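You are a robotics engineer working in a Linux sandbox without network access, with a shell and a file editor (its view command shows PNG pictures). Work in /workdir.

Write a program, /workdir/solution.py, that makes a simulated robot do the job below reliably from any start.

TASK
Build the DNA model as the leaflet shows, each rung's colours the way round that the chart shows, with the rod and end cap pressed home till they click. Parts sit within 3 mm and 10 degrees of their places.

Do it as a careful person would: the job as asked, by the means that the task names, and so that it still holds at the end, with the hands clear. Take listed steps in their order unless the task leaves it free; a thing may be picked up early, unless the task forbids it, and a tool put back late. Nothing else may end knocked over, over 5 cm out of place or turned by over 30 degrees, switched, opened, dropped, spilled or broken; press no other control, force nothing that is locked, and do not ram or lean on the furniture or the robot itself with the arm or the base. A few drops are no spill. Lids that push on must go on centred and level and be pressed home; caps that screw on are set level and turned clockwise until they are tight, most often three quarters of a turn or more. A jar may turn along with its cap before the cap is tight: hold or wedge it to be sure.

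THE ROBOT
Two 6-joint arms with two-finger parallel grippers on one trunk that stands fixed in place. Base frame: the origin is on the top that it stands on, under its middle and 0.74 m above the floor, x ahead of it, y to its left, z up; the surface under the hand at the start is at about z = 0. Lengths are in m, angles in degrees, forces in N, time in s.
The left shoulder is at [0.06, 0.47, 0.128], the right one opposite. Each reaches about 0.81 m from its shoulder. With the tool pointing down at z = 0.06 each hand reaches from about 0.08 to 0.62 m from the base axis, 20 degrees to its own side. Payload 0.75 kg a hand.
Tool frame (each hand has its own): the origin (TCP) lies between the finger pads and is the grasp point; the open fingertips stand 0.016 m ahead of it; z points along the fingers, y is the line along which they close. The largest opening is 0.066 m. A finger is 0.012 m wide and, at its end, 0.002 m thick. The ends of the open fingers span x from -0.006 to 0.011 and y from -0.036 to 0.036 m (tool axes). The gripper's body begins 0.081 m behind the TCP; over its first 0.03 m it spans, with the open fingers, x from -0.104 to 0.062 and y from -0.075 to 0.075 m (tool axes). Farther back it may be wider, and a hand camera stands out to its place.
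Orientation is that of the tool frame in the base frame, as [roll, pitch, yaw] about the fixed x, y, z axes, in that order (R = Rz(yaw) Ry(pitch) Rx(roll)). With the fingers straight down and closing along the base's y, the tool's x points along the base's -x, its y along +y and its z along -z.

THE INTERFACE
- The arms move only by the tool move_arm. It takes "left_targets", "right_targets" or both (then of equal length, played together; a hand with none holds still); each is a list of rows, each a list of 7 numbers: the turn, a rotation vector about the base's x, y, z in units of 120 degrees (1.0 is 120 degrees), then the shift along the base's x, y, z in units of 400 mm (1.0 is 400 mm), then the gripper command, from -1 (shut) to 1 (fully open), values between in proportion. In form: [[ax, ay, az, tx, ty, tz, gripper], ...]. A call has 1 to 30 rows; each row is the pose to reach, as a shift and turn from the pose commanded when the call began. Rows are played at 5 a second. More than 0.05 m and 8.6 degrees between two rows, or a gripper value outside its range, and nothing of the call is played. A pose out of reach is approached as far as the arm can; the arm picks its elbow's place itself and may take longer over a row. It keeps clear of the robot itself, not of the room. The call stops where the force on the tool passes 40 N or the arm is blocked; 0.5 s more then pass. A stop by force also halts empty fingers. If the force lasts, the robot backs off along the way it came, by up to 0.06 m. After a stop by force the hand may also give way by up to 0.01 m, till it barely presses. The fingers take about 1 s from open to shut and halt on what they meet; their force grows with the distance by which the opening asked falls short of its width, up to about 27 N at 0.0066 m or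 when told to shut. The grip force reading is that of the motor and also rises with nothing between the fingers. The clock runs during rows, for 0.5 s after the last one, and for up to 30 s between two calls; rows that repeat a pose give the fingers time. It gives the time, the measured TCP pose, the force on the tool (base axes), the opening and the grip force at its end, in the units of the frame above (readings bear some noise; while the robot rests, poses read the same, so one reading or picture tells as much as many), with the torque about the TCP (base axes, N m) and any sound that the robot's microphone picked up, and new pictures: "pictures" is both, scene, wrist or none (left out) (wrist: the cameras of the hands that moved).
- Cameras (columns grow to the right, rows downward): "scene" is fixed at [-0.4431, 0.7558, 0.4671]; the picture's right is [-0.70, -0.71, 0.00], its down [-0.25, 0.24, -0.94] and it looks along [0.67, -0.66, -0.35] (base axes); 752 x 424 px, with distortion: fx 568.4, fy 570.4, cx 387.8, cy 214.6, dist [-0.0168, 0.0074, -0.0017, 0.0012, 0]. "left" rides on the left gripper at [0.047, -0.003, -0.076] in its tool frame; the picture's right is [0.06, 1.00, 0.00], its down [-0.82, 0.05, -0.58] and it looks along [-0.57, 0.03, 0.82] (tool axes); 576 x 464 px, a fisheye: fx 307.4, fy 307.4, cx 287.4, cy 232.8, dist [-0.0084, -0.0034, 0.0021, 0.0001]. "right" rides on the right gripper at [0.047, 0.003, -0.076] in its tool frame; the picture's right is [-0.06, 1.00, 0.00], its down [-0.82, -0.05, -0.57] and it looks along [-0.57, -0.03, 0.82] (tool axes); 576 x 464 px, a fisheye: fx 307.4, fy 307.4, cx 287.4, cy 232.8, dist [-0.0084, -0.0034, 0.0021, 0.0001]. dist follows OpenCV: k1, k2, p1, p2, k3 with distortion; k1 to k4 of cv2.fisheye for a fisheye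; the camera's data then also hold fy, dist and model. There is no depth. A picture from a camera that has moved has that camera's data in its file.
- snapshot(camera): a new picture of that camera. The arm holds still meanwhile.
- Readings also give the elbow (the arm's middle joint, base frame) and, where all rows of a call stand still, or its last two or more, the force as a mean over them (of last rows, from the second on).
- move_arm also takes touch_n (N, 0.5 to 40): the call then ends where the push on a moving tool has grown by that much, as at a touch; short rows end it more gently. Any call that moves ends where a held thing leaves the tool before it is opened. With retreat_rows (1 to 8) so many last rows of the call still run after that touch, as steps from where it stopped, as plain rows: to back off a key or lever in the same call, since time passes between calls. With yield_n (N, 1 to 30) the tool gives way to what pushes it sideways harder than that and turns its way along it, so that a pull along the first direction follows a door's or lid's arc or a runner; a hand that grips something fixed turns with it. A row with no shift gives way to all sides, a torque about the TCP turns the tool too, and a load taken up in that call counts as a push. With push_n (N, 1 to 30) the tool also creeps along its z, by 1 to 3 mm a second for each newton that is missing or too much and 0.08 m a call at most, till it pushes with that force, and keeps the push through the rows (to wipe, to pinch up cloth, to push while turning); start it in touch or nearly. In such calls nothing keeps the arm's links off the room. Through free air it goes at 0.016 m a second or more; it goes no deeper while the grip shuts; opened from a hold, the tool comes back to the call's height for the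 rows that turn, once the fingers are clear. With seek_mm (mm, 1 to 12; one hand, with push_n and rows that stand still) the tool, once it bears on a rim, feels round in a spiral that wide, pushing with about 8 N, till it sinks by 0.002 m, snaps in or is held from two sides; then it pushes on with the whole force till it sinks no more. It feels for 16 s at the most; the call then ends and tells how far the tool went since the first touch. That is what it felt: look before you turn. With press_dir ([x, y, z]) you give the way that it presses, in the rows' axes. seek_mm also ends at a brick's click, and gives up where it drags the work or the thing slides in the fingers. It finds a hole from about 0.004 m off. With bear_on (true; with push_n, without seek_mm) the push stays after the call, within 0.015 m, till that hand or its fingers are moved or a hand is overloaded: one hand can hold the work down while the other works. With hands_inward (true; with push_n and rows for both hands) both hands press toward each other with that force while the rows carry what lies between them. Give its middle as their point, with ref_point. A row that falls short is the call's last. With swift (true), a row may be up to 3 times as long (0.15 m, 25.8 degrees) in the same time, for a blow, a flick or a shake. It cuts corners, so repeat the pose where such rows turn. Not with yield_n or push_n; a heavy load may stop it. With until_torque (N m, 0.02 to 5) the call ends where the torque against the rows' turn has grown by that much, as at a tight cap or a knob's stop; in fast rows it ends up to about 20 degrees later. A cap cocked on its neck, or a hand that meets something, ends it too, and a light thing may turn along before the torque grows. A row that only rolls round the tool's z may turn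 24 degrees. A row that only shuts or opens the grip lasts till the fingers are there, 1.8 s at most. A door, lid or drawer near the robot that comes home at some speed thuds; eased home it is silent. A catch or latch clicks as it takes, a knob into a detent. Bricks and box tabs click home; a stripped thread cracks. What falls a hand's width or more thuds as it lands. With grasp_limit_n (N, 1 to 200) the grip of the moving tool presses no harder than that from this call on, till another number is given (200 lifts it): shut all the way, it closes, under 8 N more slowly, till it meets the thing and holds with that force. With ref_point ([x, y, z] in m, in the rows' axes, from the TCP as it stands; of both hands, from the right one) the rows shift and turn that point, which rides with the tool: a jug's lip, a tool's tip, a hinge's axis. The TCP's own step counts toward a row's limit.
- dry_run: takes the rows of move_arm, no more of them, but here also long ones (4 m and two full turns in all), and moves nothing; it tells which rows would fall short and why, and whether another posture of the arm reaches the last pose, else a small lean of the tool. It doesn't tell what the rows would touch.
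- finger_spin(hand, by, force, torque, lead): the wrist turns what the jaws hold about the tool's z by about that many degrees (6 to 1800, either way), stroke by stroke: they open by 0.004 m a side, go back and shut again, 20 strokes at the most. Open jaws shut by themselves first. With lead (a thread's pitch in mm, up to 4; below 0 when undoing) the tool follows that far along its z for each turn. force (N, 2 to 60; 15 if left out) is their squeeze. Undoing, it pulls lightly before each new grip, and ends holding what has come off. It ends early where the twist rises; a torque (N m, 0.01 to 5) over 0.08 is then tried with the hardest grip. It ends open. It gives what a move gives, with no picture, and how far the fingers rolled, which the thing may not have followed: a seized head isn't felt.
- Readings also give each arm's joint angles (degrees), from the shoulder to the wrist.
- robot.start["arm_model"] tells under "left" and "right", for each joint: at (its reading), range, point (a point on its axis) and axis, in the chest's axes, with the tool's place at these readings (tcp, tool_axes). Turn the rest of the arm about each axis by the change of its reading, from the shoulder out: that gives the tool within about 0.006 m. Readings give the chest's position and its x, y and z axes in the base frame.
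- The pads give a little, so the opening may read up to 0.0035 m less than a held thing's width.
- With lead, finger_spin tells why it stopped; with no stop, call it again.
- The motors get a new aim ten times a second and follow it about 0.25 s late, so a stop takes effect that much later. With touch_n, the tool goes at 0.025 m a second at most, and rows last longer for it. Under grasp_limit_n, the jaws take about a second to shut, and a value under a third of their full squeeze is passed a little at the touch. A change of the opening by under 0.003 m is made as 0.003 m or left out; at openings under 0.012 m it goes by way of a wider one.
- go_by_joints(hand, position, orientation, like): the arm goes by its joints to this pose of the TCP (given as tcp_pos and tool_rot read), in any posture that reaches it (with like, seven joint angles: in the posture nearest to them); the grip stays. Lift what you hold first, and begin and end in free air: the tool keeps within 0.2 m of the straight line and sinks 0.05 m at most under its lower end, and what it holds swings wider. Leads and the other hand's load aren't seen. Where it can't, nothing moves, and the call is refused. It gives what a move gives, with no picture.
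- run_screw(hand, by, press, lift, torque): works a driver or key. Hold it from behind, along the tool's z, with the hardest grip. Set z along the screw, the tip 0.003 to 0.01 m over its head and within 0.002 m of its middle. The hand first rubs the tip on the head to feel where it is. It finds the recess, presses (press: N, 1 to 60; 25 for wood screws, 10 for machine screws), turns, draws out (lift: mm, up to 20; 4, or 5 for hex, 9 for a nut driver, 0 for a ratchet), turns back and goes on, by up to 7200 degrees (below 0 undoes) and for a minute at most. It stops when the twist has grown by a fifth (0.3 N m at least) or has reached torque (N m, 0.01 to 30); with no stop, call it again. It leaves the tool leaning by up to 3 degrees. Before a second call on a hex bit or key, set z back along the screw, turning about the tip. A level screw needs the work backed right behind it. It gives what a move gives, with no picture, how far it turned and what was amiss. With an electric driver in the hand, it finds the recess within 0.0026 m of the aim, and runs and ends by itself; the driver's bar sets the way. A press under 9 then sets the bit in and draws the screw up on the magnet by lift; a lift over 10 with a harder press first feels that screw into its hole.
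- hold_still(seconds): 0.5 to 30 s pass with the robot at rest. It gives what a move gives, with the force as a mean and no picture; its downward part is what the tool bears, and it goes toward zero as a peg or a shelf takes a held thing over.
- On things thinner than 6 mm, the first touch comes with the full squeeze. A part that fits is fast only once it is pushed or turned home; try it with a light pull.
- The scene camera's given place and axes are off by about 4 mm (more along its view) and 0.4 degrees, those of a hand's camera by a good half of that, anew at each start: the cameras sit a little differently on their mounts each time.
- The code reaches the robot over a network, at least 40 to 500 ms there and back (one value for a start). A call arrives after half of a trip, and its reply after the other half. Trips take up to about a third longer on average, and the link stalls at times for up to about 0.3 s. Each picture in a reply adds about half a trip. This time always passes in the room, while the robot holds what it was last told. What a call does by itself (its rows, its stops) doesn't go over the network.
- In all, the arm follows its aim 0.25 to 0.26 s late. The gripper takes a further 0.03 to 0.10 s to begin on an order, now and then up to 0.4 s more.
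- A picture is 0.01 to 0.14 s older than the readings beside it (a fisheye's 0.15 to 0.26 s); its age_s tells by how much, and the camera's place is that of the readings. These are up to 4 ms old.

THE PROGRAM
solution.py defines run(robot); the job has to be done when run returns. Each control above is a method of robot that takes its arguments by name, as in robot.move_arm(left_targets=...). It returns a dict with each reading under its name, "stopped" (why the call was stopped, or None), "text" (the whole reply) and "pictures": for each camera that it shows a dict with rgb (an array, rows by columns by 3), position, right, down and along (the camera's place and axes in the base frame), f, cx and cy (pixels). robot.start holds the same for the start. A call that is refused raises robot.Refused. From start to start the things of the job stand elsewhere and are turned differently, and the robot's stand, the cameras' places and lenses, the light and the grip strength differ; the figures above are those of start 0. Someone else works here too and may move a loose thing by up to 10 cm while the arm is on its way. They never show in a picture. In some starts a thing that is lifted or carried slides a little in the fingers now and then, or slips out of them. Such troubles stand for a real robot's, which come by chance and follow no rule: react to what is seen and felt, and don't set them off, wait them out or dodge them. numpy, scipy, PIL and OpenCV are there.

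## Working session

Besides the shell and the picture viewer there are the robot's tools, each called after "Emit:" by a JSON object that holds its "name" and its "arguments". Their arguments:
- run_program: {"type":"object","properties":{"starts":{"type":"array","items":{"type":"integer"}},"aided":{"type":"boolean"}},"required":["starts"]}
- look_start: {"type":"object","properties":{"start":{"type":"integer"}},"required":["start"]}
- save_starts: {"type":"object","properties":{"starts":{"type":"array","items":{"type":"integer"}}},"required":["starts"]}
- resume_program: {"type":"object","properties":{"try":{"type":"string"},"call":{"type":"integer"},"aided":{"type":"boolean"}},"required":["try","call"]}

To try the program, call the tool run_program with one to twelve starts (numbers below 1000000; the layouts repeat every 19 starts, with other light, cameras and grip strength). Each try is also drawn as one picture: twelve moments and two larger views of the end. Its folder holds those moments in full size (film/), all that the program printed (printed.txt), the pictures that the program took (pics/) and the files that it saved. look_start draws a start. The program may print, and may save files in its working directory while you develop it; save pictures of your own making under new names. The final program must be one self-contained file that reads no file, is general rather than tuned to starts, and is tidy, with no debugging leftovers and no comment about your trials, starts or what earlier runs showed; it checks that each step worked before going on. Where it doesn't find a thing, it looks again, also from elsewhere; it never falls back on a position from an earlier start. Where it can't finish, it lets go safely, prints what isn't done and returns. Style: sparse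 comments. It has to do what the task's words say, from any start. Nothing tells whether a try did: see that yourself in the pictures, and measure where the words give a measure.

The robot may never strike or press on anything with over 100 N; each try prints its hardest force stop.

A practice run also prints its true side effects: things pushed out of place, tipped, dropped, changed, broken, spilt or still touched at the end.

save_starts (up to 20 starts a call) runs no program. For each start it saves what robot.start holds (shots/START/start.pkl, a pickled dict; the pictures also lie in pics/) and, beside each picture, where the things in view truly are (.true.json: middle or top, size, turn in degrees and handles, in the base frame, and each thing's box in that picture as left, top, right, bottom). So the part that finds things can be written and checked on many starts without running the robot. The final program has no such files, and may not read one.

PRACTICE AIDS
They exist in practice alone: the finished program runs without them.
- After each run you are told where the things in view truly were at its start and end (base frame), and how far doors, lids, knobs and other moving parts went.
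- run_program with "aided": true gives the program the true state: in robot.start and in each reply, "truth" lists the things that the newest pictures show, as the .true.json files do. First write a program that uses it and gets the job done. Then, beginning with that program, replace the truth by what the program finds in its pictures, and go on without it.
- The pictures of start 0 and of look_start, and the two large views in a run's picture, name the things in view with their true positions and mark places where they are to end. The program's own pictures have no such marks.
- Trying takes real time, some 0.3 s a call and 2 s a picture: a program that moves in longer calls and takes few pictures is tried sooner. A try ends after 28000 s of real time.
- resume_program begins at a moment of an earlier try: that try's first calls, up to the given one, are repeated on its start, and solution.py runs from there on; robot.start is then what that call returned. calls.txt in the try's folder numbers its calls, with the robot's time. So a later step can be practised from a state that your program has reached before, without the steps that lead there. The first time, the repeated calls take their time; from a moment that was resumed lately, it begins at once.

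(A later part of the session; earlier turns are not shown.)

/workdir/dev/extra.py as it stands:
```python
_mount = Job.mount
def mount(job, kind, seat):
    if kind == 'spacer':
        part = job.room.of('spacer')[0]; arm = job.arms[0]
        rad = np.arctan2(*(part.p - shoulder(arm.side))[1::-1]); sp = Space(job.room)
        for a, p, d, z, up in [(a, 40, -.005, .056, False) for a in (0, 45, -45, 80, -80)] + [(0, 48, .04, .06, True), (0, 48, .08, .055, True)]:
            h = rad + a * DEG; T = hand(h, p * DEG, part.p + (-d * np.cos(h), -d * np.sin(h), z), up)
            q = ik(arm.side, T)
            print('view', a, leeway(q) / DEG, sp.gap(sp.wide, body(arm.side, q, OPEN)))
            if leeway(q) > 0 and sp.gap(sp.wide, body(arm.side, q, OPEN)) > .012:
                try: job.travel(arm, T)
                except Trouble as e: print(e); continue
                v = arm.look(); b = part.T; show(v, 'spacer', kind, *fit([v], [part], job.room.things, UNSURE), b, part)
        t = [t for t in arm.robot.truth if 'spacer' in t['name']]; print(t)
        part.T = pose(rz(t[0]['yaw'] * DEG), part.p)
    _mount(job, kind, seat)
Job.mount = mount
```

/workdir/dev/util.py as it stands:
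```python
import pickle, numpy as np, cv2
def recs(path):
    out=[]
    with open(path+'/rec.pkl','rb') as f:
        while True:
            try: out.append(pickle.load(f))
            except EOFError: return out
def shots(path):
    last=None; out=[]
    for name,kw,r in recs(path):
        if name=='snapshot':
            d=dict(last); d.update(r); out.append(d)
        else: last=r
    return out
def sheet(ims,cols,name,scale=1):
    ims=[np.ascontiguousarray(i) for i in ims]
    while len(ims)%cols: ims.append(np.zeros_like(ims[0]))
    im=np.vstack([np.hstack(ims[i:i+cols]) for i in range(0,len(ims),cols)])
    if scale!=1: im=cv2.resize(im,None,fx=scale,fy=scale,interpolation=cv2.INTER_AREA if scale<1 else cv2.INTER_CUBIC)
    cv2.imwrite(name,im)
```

Emit:
{"name": "run_program", "arguments": {"starts": [1,5,8,13], "aided": true}}

```text
start 1: the program ran to its end; ended at 154 s after 76 calls; force stops 0; side effects: none; picture: runs/013_start1/film.png
truly, at the start (base frame, m): model foot middle [0.267, -0.002, 0.017], turned -83.0 degrees; black spacer middle [0.403, 0.501, 0.01], turned -86.0 degrees; red and green rung middle [0.24, -0.223, 0.012], turned -169.0 degrees; red and green rung middle [0.138, 0.358, 0.012], turned 5.0 degrees; yellow and blue rung middle [0.281, 0.235, 0.012], turned -6.0 degrees; yellow and blue rung middle [0.424, 0.078, 0.012], turned -80.0 degrees; yellow and blue rung middle [0.383, -0.313, 0.012], turned 1.0 degrees; red and green rung middle [0.273, 0.13, 0.012], turned -4.0 degrees; yellow and blue rung middle [0.385, -0.06, 0.012], turned 89.0 degrees; red and green rung middle [0.297, 0.343, 0.012], turned 21.0 degrees; red and green rung middle [0.423, 0.234, 0.012], turned -18.0 degrees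; yellow and blue rung middle [0.276, -0.141, 0.012], turned 171.0 degrees; yellow and blue rung middle [0.433, -0.191, 0.012], turned -10.0 degrees; red and green rung middle [0.177, -0.377, 0.012], turned 81.0 degrees; name plate middle [0.378, -0.4, 0.043], turned -1.0 degrees; centre rod middle [0.451, -0.401, 0.13], turned -91.0 degrees
truly, at the end (base frame, m): model foot middle [0.267, -0.002, 0.017], turned -83.0 degrees; black spacer middle [0.403, 0.501, 0.01], turned -86.0 degrees; red and green rung middle [0.24, -0.223, 0.012], turned -169.0 degrees; red and green rung middle [0.138, 0.358, 0.012], turned 5.0 degrees; yellow and blue rung middle [0.281, 0.235, 0.012], turned -6.0 degrees; yellow and blue rung middle [0.424, 0.078, 0.012], turned -80.0 degrees; yellow and blue rung middle [0.383, -0.313, 0.012], turned 1.0 degrees; red and green rung middle [0.273, 0.13, 0.012], turned -4.0 degrees; yellow and blue rung middle [0.385, -0.06, 0.012], turned 89.0 degrees; red and green rung middle [0.297, 0.343, 0.012], turned 21.0 degrees; red and green rung middle [0.423, 0.234, 0.012], turned -18.0 degrees; yellow and blue rung middle [0.276, -0.141, 0.012], turned 171.0 degrees; yellow and blue rung middle [0.433, -0.191, 0.012], turned -10.0 degrees; red and green rung middle [0.177, -0.377, 0.012], turned 81.0 degrees; name plate middle [0.22, -0.008, 0.028], turned -83.0 degrees; centre rod middle [0.45, -0.401, 0.13], turned -91.0 degrees
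 [ 0.226 -0.008  0.01 ] True
   glide right 3 [ 1.8 -0.7  2.3] 0.66 [-3.4 -1.3 -1.9] [-0.27  0.41 -0.33  0.05  0.1   0.  ]
   53 pick plate share 0.96 193 [ 1.1 -0.2 -0.  -0.  -0.   0. ]
   glide right 44 [-1.4 -0.7 -2.1] 0.41 [ 0.8 -0.1  2.3] [-0.27  0.47  0.33 -0.03 -0.1   0.2 ]
   glide right 17 [ 0.2  0.9 -0.1] 0.18 [ 0.9 -0.5  2.5] [-0.16  0.49  0.28 -0.13 -0.04  0.2 ]
   glide right 1 [-0.1  1.1  0.5] 0.19 [-1.7 -1.   0.8] [ 0.27  0.49 -0.33 -0.07  0.1   0.17]
   glide right 1 [ 0.4 -0.4  0.4] 0.16 [-0.6 -0.5  0.3] [ 0.21  0.49 -0.33  0.13  0.1   0.04]
   opening 0.0018 [-1.6 -0.6  0.3 -0.1 -0.3  0.2]
   glide right 35 [ 2.1 -0.7  0.6] 0.59 [-0.2 -0.2 -2.1] [ 0.16 -0.46 -0.33 -0.09 -0.06 -0.08]
   glide right 2 [-3.9 -0.9 -1. ] 0.72 [ 1.5  6.1 -0.7] [-0.15 -0.84  0.33 -0.02  0.04  0.15]
   62 tower plate share 0.73 125 [-0.9  1.2 -1.9 -0.1 -0.   0.1]
   62 held plate share 0.90 43 [ 0.2 -0.9 -0.4 -0.5  0.3 -0.2]
   glide right 28 [-0.7  3.   0.9] 0.86 [-2.6 -8.  -1.1] [-0.2   0.89 -0.33 -0.12  0.01 -0.2 ]
   glide right 4 [ 0.4 -0.6 -0.9] 0.35 [-0.4 -6.  -0.3] [ 0.22  0.89 -0.33 -0.13 -0.02 -0.13]
   glide right 4 [-0.  -0.9 -1.6] 0.38 [0.4 1.6 1.4] [ 0.18  0.89  0.33 -0.09 -0.07  0.2 ]
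   glide right 12 [ 0.1 -1.2 -7.7] 0.55 [ 0.   3.  13.7] [ 0.06  1.45  0.85  0.09 -0.71  0.39]
   stir 1.5 [-0.1  1.2  7.7]
   stir 2.5 [-0.1  1.3  7.8]
   stir 4 [1.8 0.1 7.6]
   entered [-1.1 -0.6 -1.1]
   glide right 3 [ 0.   0.  -1.6] 0.15 [0.1 4.5 9.3] [-0.25  0.89  0.33 -0.13 -0.1   0.2 ]
   glide right 60 [-0.1  1.2  3.2] 0.24 [-2.4 -8.7 -1.9] [ 0.27  0.9  -0.33 -0.12  0.1  -0.2 ]
   73 seated plate share 0.97 85 [ 2.1 -7.2 -1.5 -6.3 -1.9 -0. ]
STEP 1 rod after call 73 t 148
  plan rod ends 15 merit 20
  move rod right (0, 44, 0, True) [ 0.451 -0.404  0.008] [ 0.272 -0.002  0.01 ] True
   glide right 3 [ 0.1 -0.3  1.3] 0.2 [-0.4 -0.1  1.2] [-0.27  0.51  0.31 -0.1  -0.02 -0.2 ]
   76 pick rod share 0.49 90 [-1.4 -1.5 -0.2 -0.  -0.  -0.1]
Traceback (most recent call last):
  File "solution.py", line 1383, in run
    job.build()
    ~~~~~~~~~^^
  File "solution.py", line 1306, in build
    self.mount(kind, seat)
    ~~~~~~~~~~^^^^^^^^^^^^
  File "solution.py", line 1401, in mount
    _mount(job, kind, seat)
    ~~~~~~^^^^^^^^^^^^^^^^^
  File "solution.py", line 1296, in mount
    self.pick(arm, part, grip)
    ~~~~~~~~~^^^^^^^^^^^^^^^^^
  File "solution.py", line 1218, in pick
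    raise Trouble('it is not where it was')
<run_path>.Trouble: it is not where it was

start 5: the program ran to its end; ended at 89 s after 50 calls; force stops 0; side effects: none; picture: runs/013_start5/film.png
truly, at the start (base frame, m): model foot middle [0.139, 0.046, 0.017], turned -90.0 degrees; black spacer middle [0.251, 0.345, 0.01], turned -87.0 degrees; red and green rung middle [0.232, -0.214, 0.012], turned -14.0 degrees; red and green rung middle [0.406, 0.276, 0.012], turned -126.0 degrees; yellow and blue rung middle [0.251, 0.273, 0.012], turned 3.0 degrees; yellow and blue rung middle [0.404, 0.172, 0.012], turned 174.0 degrees; yellow and blue rung middle [0.376, -0.272, 0.012], turned -3.0 degrees; red and green rung middle [0.251, 0.187, 0.012], turned -25.0 degrees; yellow and blue rung middle [0.383, -0.119, 0.012], turned -13.0 degrees; red and green rung middle [0.408, 0.403, 0.012], turned 179.0 degrees; red and green rung middle [0.364, 0.031, 0.012], turned -111.0 degrees; yellow and blue rung middle [0.162, -0.103, 0.012], turned 149.0 degrees; yellow and blue rung middle [0.389, -0.195, 0.012], turned -1.0 degrees; red and green rung middle [0.201, -0.377, 0.012], turned -103.0 degrees; name plate middle [0.336, -0.356, 0.043], turned -6.0 degrees; centre rod middle [0.408, -0.363, 0.13], turned -96.0 degrees
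truly, at the end (base frame, m): model foot middle [0.139, 0.046, 0.017], turned -90.0 degrees; black spacer middle [0.251, 0.345, 0.01], turned -87.0 degrees; red and green rung middle [0.232, -0.214, 0.012], turned -14.0 degrees; red and green rung middle [0.406, 0.276, 0.012], turned -126.0 degrees; yellow and blue rung middle [0.251, 0.273, 0.012], turned 3.0 degrees; yellow and blue rung middle [0.404, 0.172, 0.012], turned 174.0 degrees; yellow and blue rung middle [0.376, -0.272, 0.012], turned -3.0 degrees; red and green rung middle [0.251, 0.187, 0.012], turned -25.0 degrees; yellow and blue rung middle [0.383, -0.119, 0.012], turned -13.0 degrees; red and green rung middle [0.408, 0.403, 0.012], turned 179.0 degrees; red and green rung middle [0.364, 0.031, 0.012], turned -111.0 degrees; yellow and blue rung middle [0.162, -0.103, 0.012], turned 149.0 degrees; yellow and blue rung middle [0.389, -0.195, 0.012], turned -1.0 degrees; red and green rung middle [0.201, -0.377, 0.012], turned -103.0 degrees; name plate middle [0.336, -0.356, 0.043], turned -6.0 degrees; centre rod middle [0.408, -0.363, 0.13], turned -96.0 degrees
   glide left 108 [ 0.3 -1.   2.3] 0.22 [ 3.7 -4.   3. ] [-0.09 -0.4  -0.14  0.04  0.1  -0.07]
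   glide right 97 [-0.3  0.3 -0.2] 0.1 [3.6 3.2 2.5] [ 0.08 -0.54  0.33  0.    0.09 -0.02]
locate foot 1.07
  ways [(0.6106194690265486, 414), (0.9162303664921466, 525)]
locate holder 0.85
  ways [(0.6409807355516638, 366), (0.7582037996545768, 439)]
calibration 119 0.25444470294096705
moved red [ 0.402  0.278 -0.   ] 0.78 116
STEP 0 plate after call 50 t 89
Traceback (most recent call last):
  File "solution.py", line 1383, in run
    job.build()
    ~~~~~~~~~^^
  File "solution.py", line 1306, in build
    self.mount(kind, seat)
    ~~~~~~~~~~^^^^^^^^^^^^
  File "solution.py", line 1401, in mount
    _mount(job, kind, seat)
    ~~~~~~^^^^^^^^^^^^^^^^^
  File "solution.py", line 1294, in mount
    part, arm, grip, part.T, place, last = plan(self.room, self.arms, kind, self.foot.T @ seat, rise)
                                           ~~~~^^^^^^^^^^^^^^^^^^^^^^^^^^^^^^^^^^^^^^^^^^^^^^^^^^^^^^
  File "solution.py", line 1139, in plan
    raise Trouble('no way to take it')
<run_path>.Trouble: no way to take it

start 8: the program ran to its end; ended at 253 s after 144 calls; force stops 0; side effects: none; picture: runs/013_start8/film.png
truly, at the start (base frame, m): model foot middle [0.333, -0.13, 0.017], turned -92.0 degrees; black spacer middle [0.338, 0.345, 0.01], turned 111.0 degrees; red and green rung middle [0.109, -0.185, 0.012], turned 97.0 degrees; red and green rung middle [0.428, 0.333, 0.012], turned -75.0 degrees; yellow and blue rung middle [0.22, 0.196, 0.012], turned 0.0 degrees; yellow and blue rung middle [0.406, 0.058, 0.012], turned -150.0 degrees; yellow and blue rung middle [0.404, -0.499, 0.012], turned 127.0 degrees; red and green rung middle [0.269, 0.098, 0.012], turned -9.0 degrees; yellow and blue rung middle [0.474, -0.135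, 0.012], turned -107.0 degrees; red and green rung middle [0.117, 0.285, 0.012], turned 17.0 degrees; red and green rung middle [0.358, 0.205, 0.012], turned 20.0 degrees; yellow and blue rung middle [0.178, -0.051, 0.012], turned -90.0 degrees; yellow and blue rung middle [0.454, -0.254, 0.012], turned -2.0 degrees; red and green rung middle [0.245, -0.343, 0.012], turned -108.0 degrees; name plate middle [0.389, -0.387, 0.043], turned 1.0 degrees; centre rod middle [0.462, -0.385, 0.13], turned -89.0 degrees
truly, at the end (base frame, m): model foot middle [0.333, -0.13, 0.017], turned -92.0 degrees; black spacer middle [0.176, 0.129, 0.01], turned 47.0 degrees; red and green rung middle [0.109, -0.185, 0.012], turned 97.0 degrees; red and green rung middle [0.428, 0.333, 0.012], turned -75.0 degrees; yellow and blue rung middle [0.22, 0.196, 0.012], turned 0.0 degrees; yellow and blue rung middle [0.406, 0.058, 0.012], turned -150.0 degrees; yellow and blue rung middle [0.404, -0.499, 0.012], turned 127.0 degrees; red and green rung middle [0.269, 0.098, 0.012], turned -9.0 degrees; yellow and blue rung middle [0.476, -0.135, 0.012], turned -104.0 degrees; red and green rung middle [0.117, 0.285, 0.012], turned 17.0 degrees; red and green rung middle [0.358, 0.205, 0.012], turned 20.0 degrees; yellow and blue rung middle [0.178, -0.051, 0.012], turned -90.0 degrees; yellow and blue rung middle [0.454, -0.254, 0.012], turned -2.0 degrees; red and green rung middle [0.245, -0.343, 0.012], turned -108.0 degrees; name plate middle [0.288, -0.128, 0.028], turned -92.0 degrees; centre rod middle [0.427, -0.137, 0.018], turned -66.0 degrees
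[-0.19  0.5   0.33 -0.13 -0.1   0.2 ]
   glide left 1 [ 0.7 -2.  -1.2] 0.22 [ 3.7 -2.  -0.7] [ 0.15 -0.37  0.18 -0.07 -0.03  0.02]
   glide left 2 [ 1.9 -0.3  1.5] 0.28 [-2.5  1.2  0.3] [-0.21  0.55 -0.33 -0.13  0.1  -0.14]
   glide left 2 [-0.2  0.   0.3] 0.2 [-3.5  1.6  0.6] [ 0.27  0.4  -0.28 -0.13  0.05  0.2 ]
   opening 0.0258 [-0.2  0.8  0.3 -0.1  0.3 -0.4]
   glide left 30 [ 1.3 -0.6  0.4] 0.37 [-1.1  0.  -3.2] [-0.06 -0.44 -0.33  0.13  0.1   0.  ]
   glide left 31 [-2.3  1.6 -1.4] 0.16 [ 0.6 -0.7  1.7] [-0.27  0.58  0.33  0.02 -0.1   0.15]
   glide left 26 [ 1.4 -0.5  0.2] 0.36 [1.2 1.2 6.9] [-0.24  0.65  0.17 -0.02  0.05 -0.2 ]
   glide left 2 [ 1.2 -0.   0.3] 0.34 [-1.3  2.3  4.5] [-0.09  0.65 -0.33  0.13  0.1  -0.2 ]
   glide left 1 [0.6 0.3 0.3] 0.4 [-1.7  2.7  3.4] [ 0.27  0.65 -0.33  0.04  0.1  -0.19]
   glide left 60 [ 0.7 -0.2  0.6] 0.5 [-0.2  0.4 -2.3] [-0.14 -0.63 -0.28  0.01 -0.01  0.15]
  plan spacer ends 15 merit 20
  move spacer right (84, 48, 0, True) [0.179 0.128 0.   ] [ 0.329 -0.136  0.029] True
   glide left 4 [-0.8 -1.1 -1.4] 0.31 [2.  0.3 1.6] [-0.27 -0.42  0.33 -0.13 -0.05 -0.19]
   glide right 29 [-0.6 -2.4 -1.4] 0.32 [-0.5  0.9  2. ] [-0.27  0.79  0.33  0.13 -0.06 -0.2 ]
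   138 pick spacer share 0.90 69 [-4.6  0.5  0.  -0.  -0.   2.6]
   glide right 45 [0.1 0.4 0.8] 0.36 [-2.7 -6.5  2.2] [ 0.27  0.88 -0.33  0.13 -0.09 -0.2 ]
   glide right 15 [-1.3 -0.4 -1.9] 0.4 [-3.4 -6.1  1. ] [ 0.27  0.84 -0.06  0.13 -0.1  -0.2 ]
   glide right 2 [ 0.1 -3.  -4.2] 0.73 [ 3.5  6.1 -2.4] [ 0.2  -0.83  0.33  0.13 -0.01 -0.2 ]
   glide right 5 [0.1 0.4 1.9] 0.36 [-0.5  0.1  2.8] [-0.25  0.83  0.32  0.07  0.09 -0.2 ]
   glide right 2 [1.  1.8 0.3] 0.22 [ 2.8  8.4 -1.4] [-0.22 -0.76 -0.   -0.11  0.1   0.08]
   glide right 2 [0.1 2.2 2.6] 0.37 [-3.1 -6.   0.6] [-0.17  0.9  -0.33 -0.13  0.1   0.2 ]
Traceback (most recent call last):
  File "solution.py", line 1383, in run
    job.build()
    ~~~~~~~~~^^
  File "solution.py", line 1306, in build
    self.mount(kind, seat)
    ~~~~~~~~~~^^^^^^^^^^^^
  File "solution.py", line 1401, in mount
    _mount(job, kind, seat)
    ~~~~~~^^^^^^^^^^^^^^^^^
  File "solution.py", line 1296, in mount
    self.pick(arm, part, grip)
    ~~~~~~~~~^^^^^^^^^^^^^^^^^
  File "solution.py", line 1221, in pick
    arm.settle(part.T @ grip.T, pace=6 * MM)
    ~~~~~~~~~~^^^^^^^^^^^^^^^^^^^^^^^^^^^^^^
  File "solution.py", line 906, in settle
    raise Trouble('the hand is held up')
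<run_path>.Trouble: the hand is held up

start 13: the program ran to its end; ended at 145 s after 72 calls; force stops 0; side effects: none; picture: runs/013_start13/film.png
truly, at the start (base frame, m): model foot middle [0.248, -0.016, 0.017], turned 107.0 degrees; black spacer middle [0.311, 0.298, 0.01], turned 0.0 degrees; red and green rung middle [0.278, -0.243, 0.012], turned -179.0 degrees; red and green rung middle [0.403, 0.318, 0.012], turned 158.0 degrees; yellow and blue rung middle [0.172, 0.217, 0.012], turned -14.0 degrees; yellow and blue rung middle [0.445, -0.041, 0.012], turned 9.0 degrees; yellow and blue rung middle [0.437, -0.317, 0.012], turned 1.0 degrees; red and green rung middle [0.351, 0.155, 0.012], turned 106.0 degrees; yellow and blue rung middle [0.432, -0.139, 0.012], turned -176.0 degrees; red and green rung middle [0.197, 0.351, 0.012], turned -72.0 degrees; red and green rung middle [0.459, 0.122, 0.012], turned -126.0 degrees; yellow and blue rung middle [0.258, -0.161, 0.012], turned 159.0 degrees; yellow and blue rung middle [0.42, -0.234, 0.012], turned 22.0 degrees; red and green rung middle [0.199, -0.389, 0.012], turned 93.0 degrees; name plate middle [0.397, -0.406, 0.043], turned -4.0 degrees; centre rod middle [0.47, -0.411, 0.13], turned -94.0 degrees
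truly, at the end (base frame, m): model foot middle [0.248, -0.016, 0.017], turned 107.0 degrees; red and green rung middle [0.278, -0.243, 0.012], turned -179.0 degrees; red and green rung middle [0.403, 0.318, 0.012], turned 158.0 degrees; yellow and blue rung middle [0.172, 0.217, 0.012], turned -14.0 degrees; yellow and blue rung middle [0.445, -0.041, 0.012], turned 9.0 degrees; yellow and blue rung middle [0.437, -0.317, 0.012], turned 1.0 degrees; red and green rung middle [0.351, 0.155, 0.012], turned 106.0 degrees; yellow and blue rung middle [0.432, -0.139, 0.012], turned -176.0 degrees; red and green rung middle [0.197, 0.351, 0.012], turned -72.0 degrees; red and green rung middle [0.459, 0.122, 0.012], turned -126.0 degrees; yellow and blue rung middle [0.258, -0.161, 0.012], turned 159.0 degrees; yellow and blue rung middle [0.42, -0.234, 0.012], turned 22.0 degrees; red and green rung middle [0.199, -0.389, 0.012], turned 93.0 degrees; name plate middle [0.292, 0.0, 0.033], turned 107.0 degrees; centre rod middle [0.47, -0.411, 0.13], turned -94.0 degrees; end cap middle [0.322, 0.42, 0.011], turned 103.0 degrees
64556962025317, 516)]
calibration 110 0.2525256113539149
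STEP 0 plate after call 50 t 98
  plan plate ends 15 merit 5
  move plate right (0, 108, 16, True) [ 0.392 -0.408  0.026] [ 0.292 -0.005  0.01 ] True
   glide right 30 [-0.1 -0.6  1. ] 0.32 [-0.3  0.4  1.5] [-0.2   0.35  0.33 -0.13 -0.1   0.2 ]
   53 pick plate share 0.71 104 [-1.2 -0.4 -0.3  0.  -0.1  0.2]
   glide right 45 [-0.3  0.9  0.5] 0.18 [0.9 0.  1.9] [-0.22  0.48  0.27 -0.06  0.02  0.18]
   glide right 14 [-0.3 -0.2 -0.1] 0.22 [-0.1  0.6  2.2] [-0.27  0.5   0.31  0.01 -0.04  0.02]
   opening 0.002 [ 1.9 -0.6  1.3  0.3  0.5  0. ]
   glide right 35 [ 1.1  1.4 -0. ] 0.3 [-0.2  0.2 -3.5] [-0.06 -0.42 -0.33  0.11  0.01 -0.2 ]
   glide right 90 [ 0.7 -0.2 -0.6] 0.13 [ 0.4 -0.2 -1.7] [-0.05 -0.42 -0.32  0.07  0.02 -0.16]
   glide right 30 [ 0.7  0.5 -0.3] 0.22 [-0.4 -0.2  2.4] [ 0.27  0.76  0.21  0.04 -0.03 -0.18]
   61 tower plate share 0.74 157 [ 3.2  0.2  0.1 -0.  -0.   0.1]
   61 held plate share 1.00 30 [-1.5  0.3  0.8  0.3 -0.9 -0.2]
   glide right 31 [-1.2  2.1  1.9] 0.5 [-2.6 -3.9  0.1] [-0.23  0.76 -0.33  0.13  0.09 -0.2 ]
   glide right 3 [-1.2 -0.5 -0.6] 0.12 [ 0.3 -0.5  2.3] [ 0.27  0.76  0.33  0.1  -0.1  -0.15]
   glide right 4 [ 1.1 -0.5  0.5] 0.22 [0.6 1.3 1.6] [ 0.17  0.79  0.22 -0.1   0.05 -0.06]
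   glide right 10 [ 0.2 -1.2 -3.1] 0.22 [-0.6 -2.2  5.7] [-0.3   0.93  0.7  -0.01 -0.49 -0.26]
   entered [-0.2  1.2  3.1]
   glide right 7 [-0.5  0.4 -5.1] 0.19 [-2.3 -5.   9.1] [-0.12  0.8   0.33 -0.09 -0.1  -0.18]
   glide right 60 [ 0.9 -0.6  4.9] 0.32 [ 0.2  0.  -2.2] [-0.27 -0.77 -0.33 -0.13  0.1   0.2 ]
   69 seated plate share 0.98 61 [ 0.3 -0.1  0.4 -0.3  1.   0.2]
STEP 1 rod after call 69 t 140
  plan rod ends 15 merit 20
  move rod right (0, 44, 0, True) [ 0.466 -0.413  0.008] [ 0.246 -0.015  0.012] True
   glide right 1 [1.1 0.6 1.7] 0.28 [-3.  -2.1  0.9] [-0.27  0.55 -0.33 -0.13  0.08 -0.2 ]
   72 pick rod share 0.52 99 [ 0.3  0.5 -0.1  0.  -0.   0.4]
Traceback (most recent call last):
  File "solution.py", line 1383, in run
    job.build()
    ~~~~~~~~~^^
  File "solution.py", line 1306, in build
    self.mount(kind, seat)
    ~~~~~~~~~~^^^^^^^^^^^^
  File "solution.py", line 1401, in mount
    _mount(job, kind, seat)
    ~~~~~~^^^^^^^^^^^^^^^^^
  File "solution.py", line 1296, in mount
    self.pick(arm, part, grip)
    ~~~~~~~~~^^^^^^^^^^^^^^^^^
  File "solution.py", line 1218, in pick
    raise Trouble('it is not where it was')
<run_path>.Trouble: it is not where it was
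```

```bash
cd /workdir; sed -n '8,62p' runs/013_start8/printed.txt | cut -c1-190
```

```text
STEP 0 plate after call 50 t 89
  plan plate ends 15 merit 0
  move plate right (0, 60, 0, True) [ 0.381 -0.393  0.026] [ 0.282 -0.134  0.01 ] True
   glide right 1 [0.  0.2 1.4] 0.31 [-0.2 -0.5  0.6] [ 0.2   0.29  0.17  0.13  0.1  -0.2 ]
   53 pick plate share 0.97 206 [-0.7 -1.8 -0.3  0.1  0.1 -0. ]
   glide right 44 [0.4 0.6 1. ] 0.33 [0.7 1.  2.7] [-0.13  0.41  0.28 -0.13  0.01  0.2 ]
   glide right 14 [0.9 1.5 3. ] 0.56 [-3.4 -1.5  0.4] [-0.21  0.29 -0.33  0.12  0.01 -0.2 ]
   glide right 3 [-0.1  0.1 -0.4] 0.33 [ 0.  -0.9 -3.1] [ 0.21 -0.42 -0.33  0.13  0.05 -0.2 ]
   opening 0.002 [ 0.8 -1.1 -0.8  0.3  0.1  0.1]
   glide right 35 [ 0.1 -1.   0.3] 0.15 [ 0.   0.4 -2.5] [ 0.06 -0.43 -0.29  0.13  0.04 -0.2 ]
   glide right 1 [-0.2 -1.1 -2.4] 0.33 [ 2.7  5.3 -0.7] [ 0.18 -0.72  0.33  0.13 -0.1   0.2 ]
   61 tower plate share 0.91 122 [-0.7  1.  -2.1 -0.   0.  -0.1]
   61 held plate share 0.95 20 [1.1 0.1 0.2 0.8 1.1 0.3]
   glide right 33 [-0.4  2.   0.8] 0.49 [-2.6 -5.2 -0.6] [-0.23  0.81 -0.33 -0.08  0.08 -0.2 ]
   glide right 4 [-0.1 -1.3  0.5] 0.37 [ 0.4 -0.1 -0.1] [ 0.27  0.79 -0.18  0.05 -0.02 -0.14]
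   glide right 3 [ 0.3 -0.2 -0.9] 0.15 [1.2 1.5 1.6] [ 0.2   0.82  0.33 -0.08 -0.1   0.14]
   glide right 11 [ 0.7 -0.9 -0.9] 0.39 [ 1.  -1.8  3. ] [-0.02  0.58  0.81  0.29 -0.68  0.09]
   entered [-0.7  0.9  0.9]
   glide right 5 [-0.3  0.  -2.6] 0.4 [1.  0.1 7.7] [-0.27  0.77  0.33  0.13 -0.1   0.13]
   glide right 60 [ 3.3 -0.9  1.3] 0.44 [-2.4 -6.7 -0.8] [ 0.16  0.86 -0.33 -0.04  0.1  -0.2 ]
   69 seated plate share 0.98 50 [-0.1  0.6  1.1  1.  -0.7 -0.3]
STEP 1 rod after call 69 t 129
  plan rod ends 15 merit 21
  move rod right (0, 44, 0, True) [ 0.453 -0.394  0.008] [ 0.329 -0.136  0.011] True
   glide right 2 [-0.2 -0.6 -0.2] 0.51 [ 3.1  2.7 -0.3] [-0.24 -0.49  0.33 -0.13 -0.04  0.2 ]
   72 pick rod share 0.85 149 [-1.4  2.3 -0.1 -0.1 -0.  -0.4]
   glide right 44 [2.5 1.4 2.2] 0.39 [-3.6 -1.2  0.7] [-0.27  0.56 -0.33  0.13 -0.09 -0.2 ]
   glide right 15 [-2.2 -0.5  0.7] 0.09 [-3.5 -1.2  0.7] [-0.21  0.41 -0.17 -0.1  -0.06  0.18]
   glide right 2 [-1.9 -0.4 -1.2] 0.2 [ 3.3  0.8 -1.9] [ 0.27 -0.58  0.33 -0.13  0.03  0.2 ]
   glide right 2 [-0.6 -1.8 -1.3] 0.46 [ 3.   1.2 -1.6] [ 0.18 -0.51  0.33 -0.13 -0.02  0.2 ]
   glide right 2 [1.3 0.5 0.8] 0.12 [1.2 0.6 2.1] [-0.27  0.58  0.19  0.03  0.08  0.  ]
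   glide right 2 [0.9 1.5 1.5] 0.66 [-1.8 -2.1 -0.1] [-0.27  0.49 -0.33  0.07 -0.08 -0.08]
   opening 0.009 [-0.9  1.3  1.2 -0.3 -0.1 -0.1]
   glide right 35 [ 0.6 -0.2  1.3] 0.35 [-0.5 -0.8 -2.9] [-0.13 -0.56 -0.33  0.04  0.1  -0.2 ]
   glide right 30 [0.1 0.2 0.6] 0.52 [0.7 0.7 1.5] [ 0.27  0.52  0.2  -0.02  0.1   0.2 ]
   83 tower rod share 0.93 85 [ 0.5  0.8 -0.1 -0.   0.  -0.2]
   83 held rod share 0.80 20 [ 1.2  0.3  0.4  0.3 -0.1 -0. ]
   glide right 64 [ 0.8 -0.3  1.9] 0.28 [-2.2 -3.2 -0.1] [-0.27  0.49 -0.32 -0.13 -0.1  -0.19]
   glide right 2 [-0.6 -0.7 -1. ] 0.18 [-0.1  1.   1.3] [-0.27  0.57  0.33 -0.13 -0.1   0.2 ]
   glide right 5 [-0.4 -0.2  0.1] 0.26 [-0.6  1.2  2. ] [-0.26  0.57  0.33 -0.03 -0.1   0.2 ]
   glide right 10 [-0.7  0.4 -0.8] 0.2 [-1.4 -0.1  2.8] [-0.19  0.69  0.28  0.14 -0.16  0.09]
   entered [ 0.7 -0.4  0.8]
   glide right 12 [-0.8 -0.5 -4.7] 0.48 [ 1.2 -0.9  7. ] [-0.22  0.61  0.33 -0.13 -0.1   0.2 ]
   press 3 [ 0.9 -0.6 -2.1] [ 0.1  0.3 -0.3] [0.2 0.6 4.4] lead [ 0.26  0.65  0.57  0.27  0.07 -0.15] tq [-0.   1.2  0.9  0.3 -0.2 -0. ] False
   press 6 [ -4.1  -4.4 -14.4] [-0.7  1.3 -0.4] [-0.8 -0.4  2.5] lead [ 0.09  0.24  0.05 -0.07  0.16 -0.45] tq [-0.   2.5  1.8  0.6 -0.3 -0. ] False
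clicked False
   glide right 60 [ 1.2 -0.3  3.7] 0.5 [ 1.2  3.9 -1.8] [ 0.19 -0.56  0.33  0.11  0.09 -0.2 ]
   94 seated rod share 0.00 0 [ 0.  0. -0. -0.  0.  0.]
STEP 2 spacer after call 94 t 163
view 0 -19.99999999999995 0.0339587217469062
view 45 22.824886905910965 0.027268242789593757
   glide right 90 [1.3 2.  1.1] 0.7 [-0.1 -0.5 -3. ] [ 0.19 -0.32 -0.33 -0.1   0.1   0.12]
   glide right 3 [-0.3 -0.  -3.8] 0.69 [3.2 0.2 2.5] [ 0.27 -0.39  0.33 -0.13 -0.1   0.05]
   glide left 3 [0.6 0.1 1.3] 0.13 [ 1.4 -1.9 -1.8] [-0.16 -0.48  0.2   0.05  0.1   0.2 ]
   100 spacer spacer share 0.68 56 [ 2.1  1.3  0.1 -0.  -0.   8.3]
```

```bash
cd /workdir/dev; python - <<'E'
from util import *
import glob
fs=['../runs/013_start13/ov053_pick.jpg','../runs/013_start13/ov061_held.jpg','../runs/013_start13/ov069_seated.jpg','../runs/013_start1/ov062_held.jpg','../runs/013_start1/ov073_seated.jpg','../runs/013_start1/ov076_pick.jpg']
sheet([cv2.imread(f)[:760,150:1000] for f in fs],3,'/tmp/a.png',.72)
E
```

```text
(no output)
```

View /tmp/a.png

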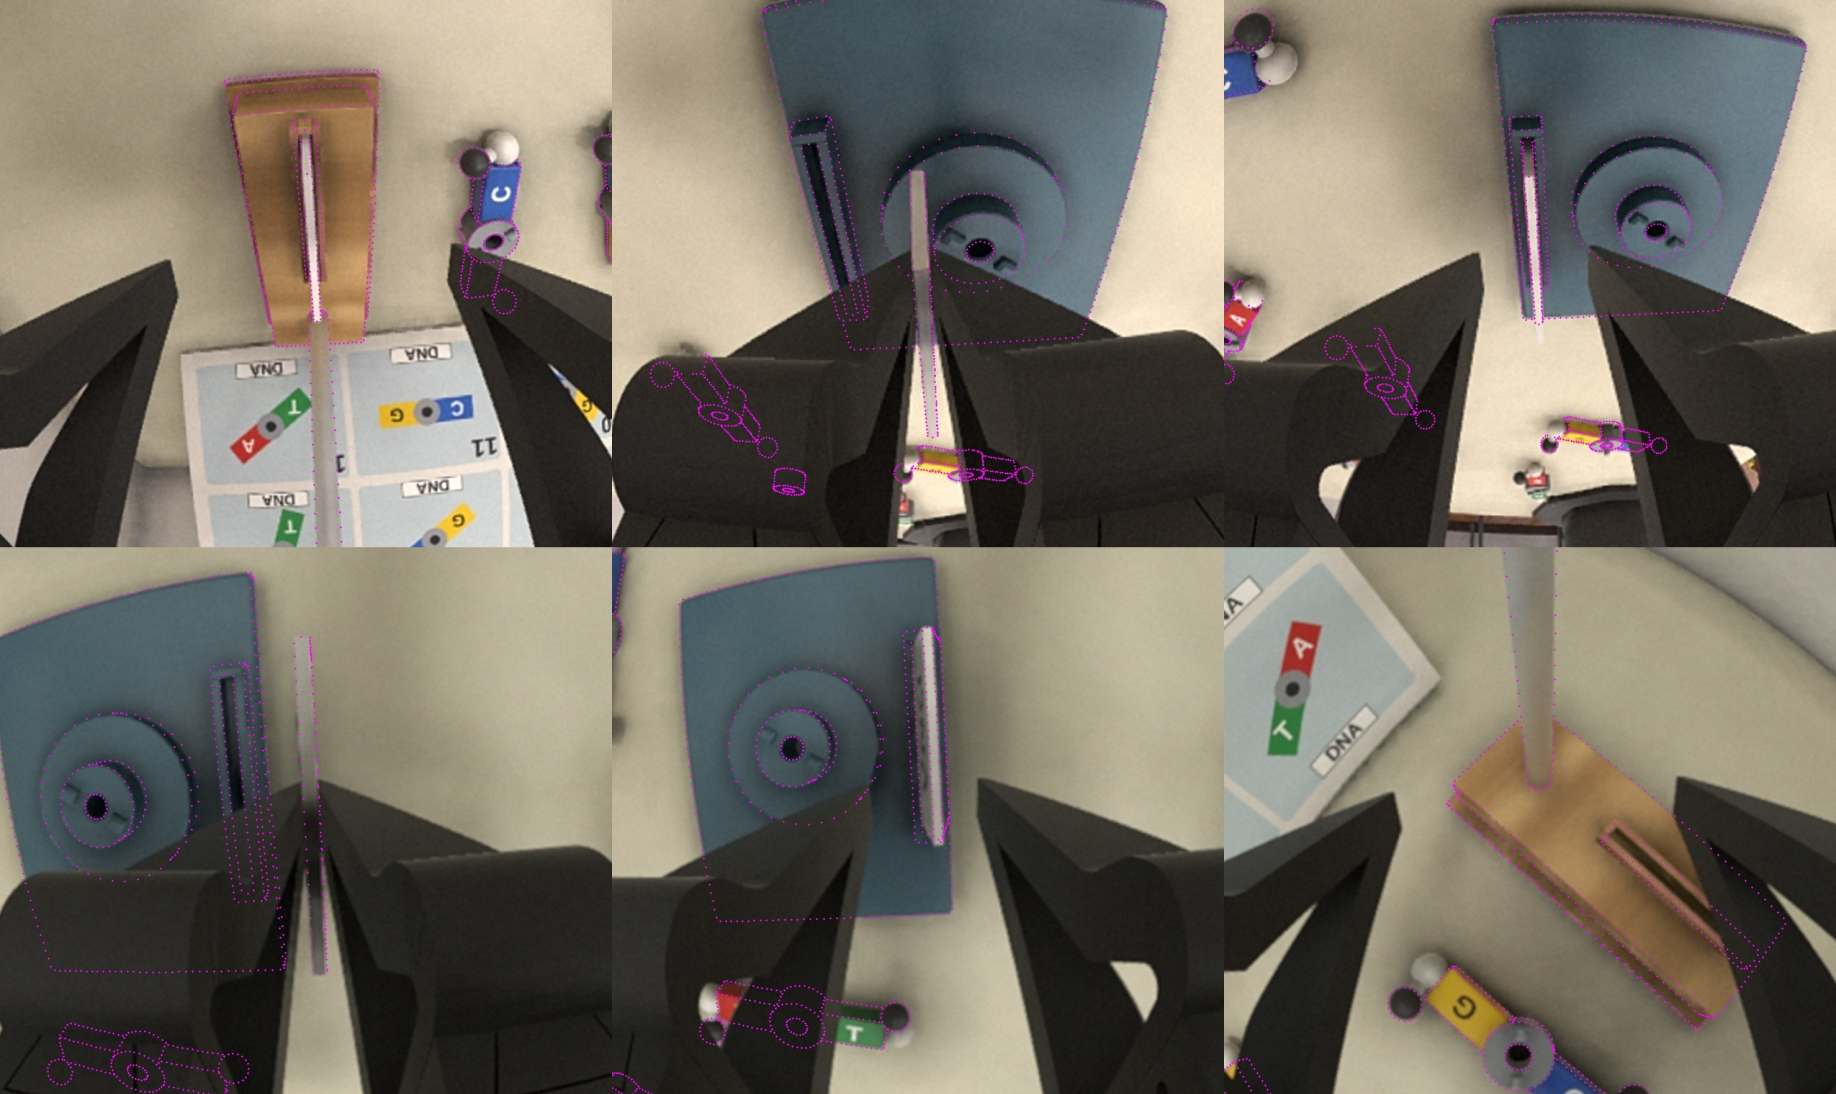

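```bash
cd /workdir; ls; ls dev src runs; wc -l src/*.py; cat dev/mk.sh dev/build.sh
```

```text
dev
pics
runs
shots
solution.py
src
start0
dev:
arm1.py
ba0.py
ba1.py
base0.py
build.sh
cam.py
exp1.py
exp2.py
extra.py
kfit.py
kin.py
mk.sh
rec.py
sol.py
t_cal.py
t_dyn.py
t_dyn2.py
t_dyn3.py
t_plan.py
t_spot.py
tail.py
util.py
vis.py

runs:
002_start1
003_start1
004_start1
005_start1
006_start0
006_start15
006_start18
006_start3
006_start4
006_start8
007_start1
007_start13
007_start15
007_start18
007_start2
007_start5
007_start8
007_start9
008_start2
009_start2
010_start2
011_start2
012_start2
013_start1
013_start13
013_start5
013_start8

src:
a_geom.py
b_parts.py
c_vision.py
d_calib.py
e_room.py
f_arm.py
g_plan.py
h_task.py
  176 src/a_geom.py
  132 src/b_parts.py
  224 src/c_vision.py
  141 src/d_calib.py
  128 src/e_room.py
  143 src/f_arm.py
  197 src/g_plan.py
  174 src/h_task.py
 1315 total
#!/bin/bash
# usage: mk.sh STOP [RESUME_FILE] ; builds the development solution
cd /workdir; dev/build.sh
{ cat dev/sol.py dev/tail.py; [ -f dev/extra.py ] && cat dev/extra.py; echo "STOP, RESUME, STATES = ${1:-99}, '${2:+/workdir/runs/$2}', True"; } > solution.py
python -c "import ast;ast.parse(open('/workdir/solution.py').read())"
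#!/bin/bash
cd /workdir; cat src/[a-z]_*.py > dev/sol.py
```

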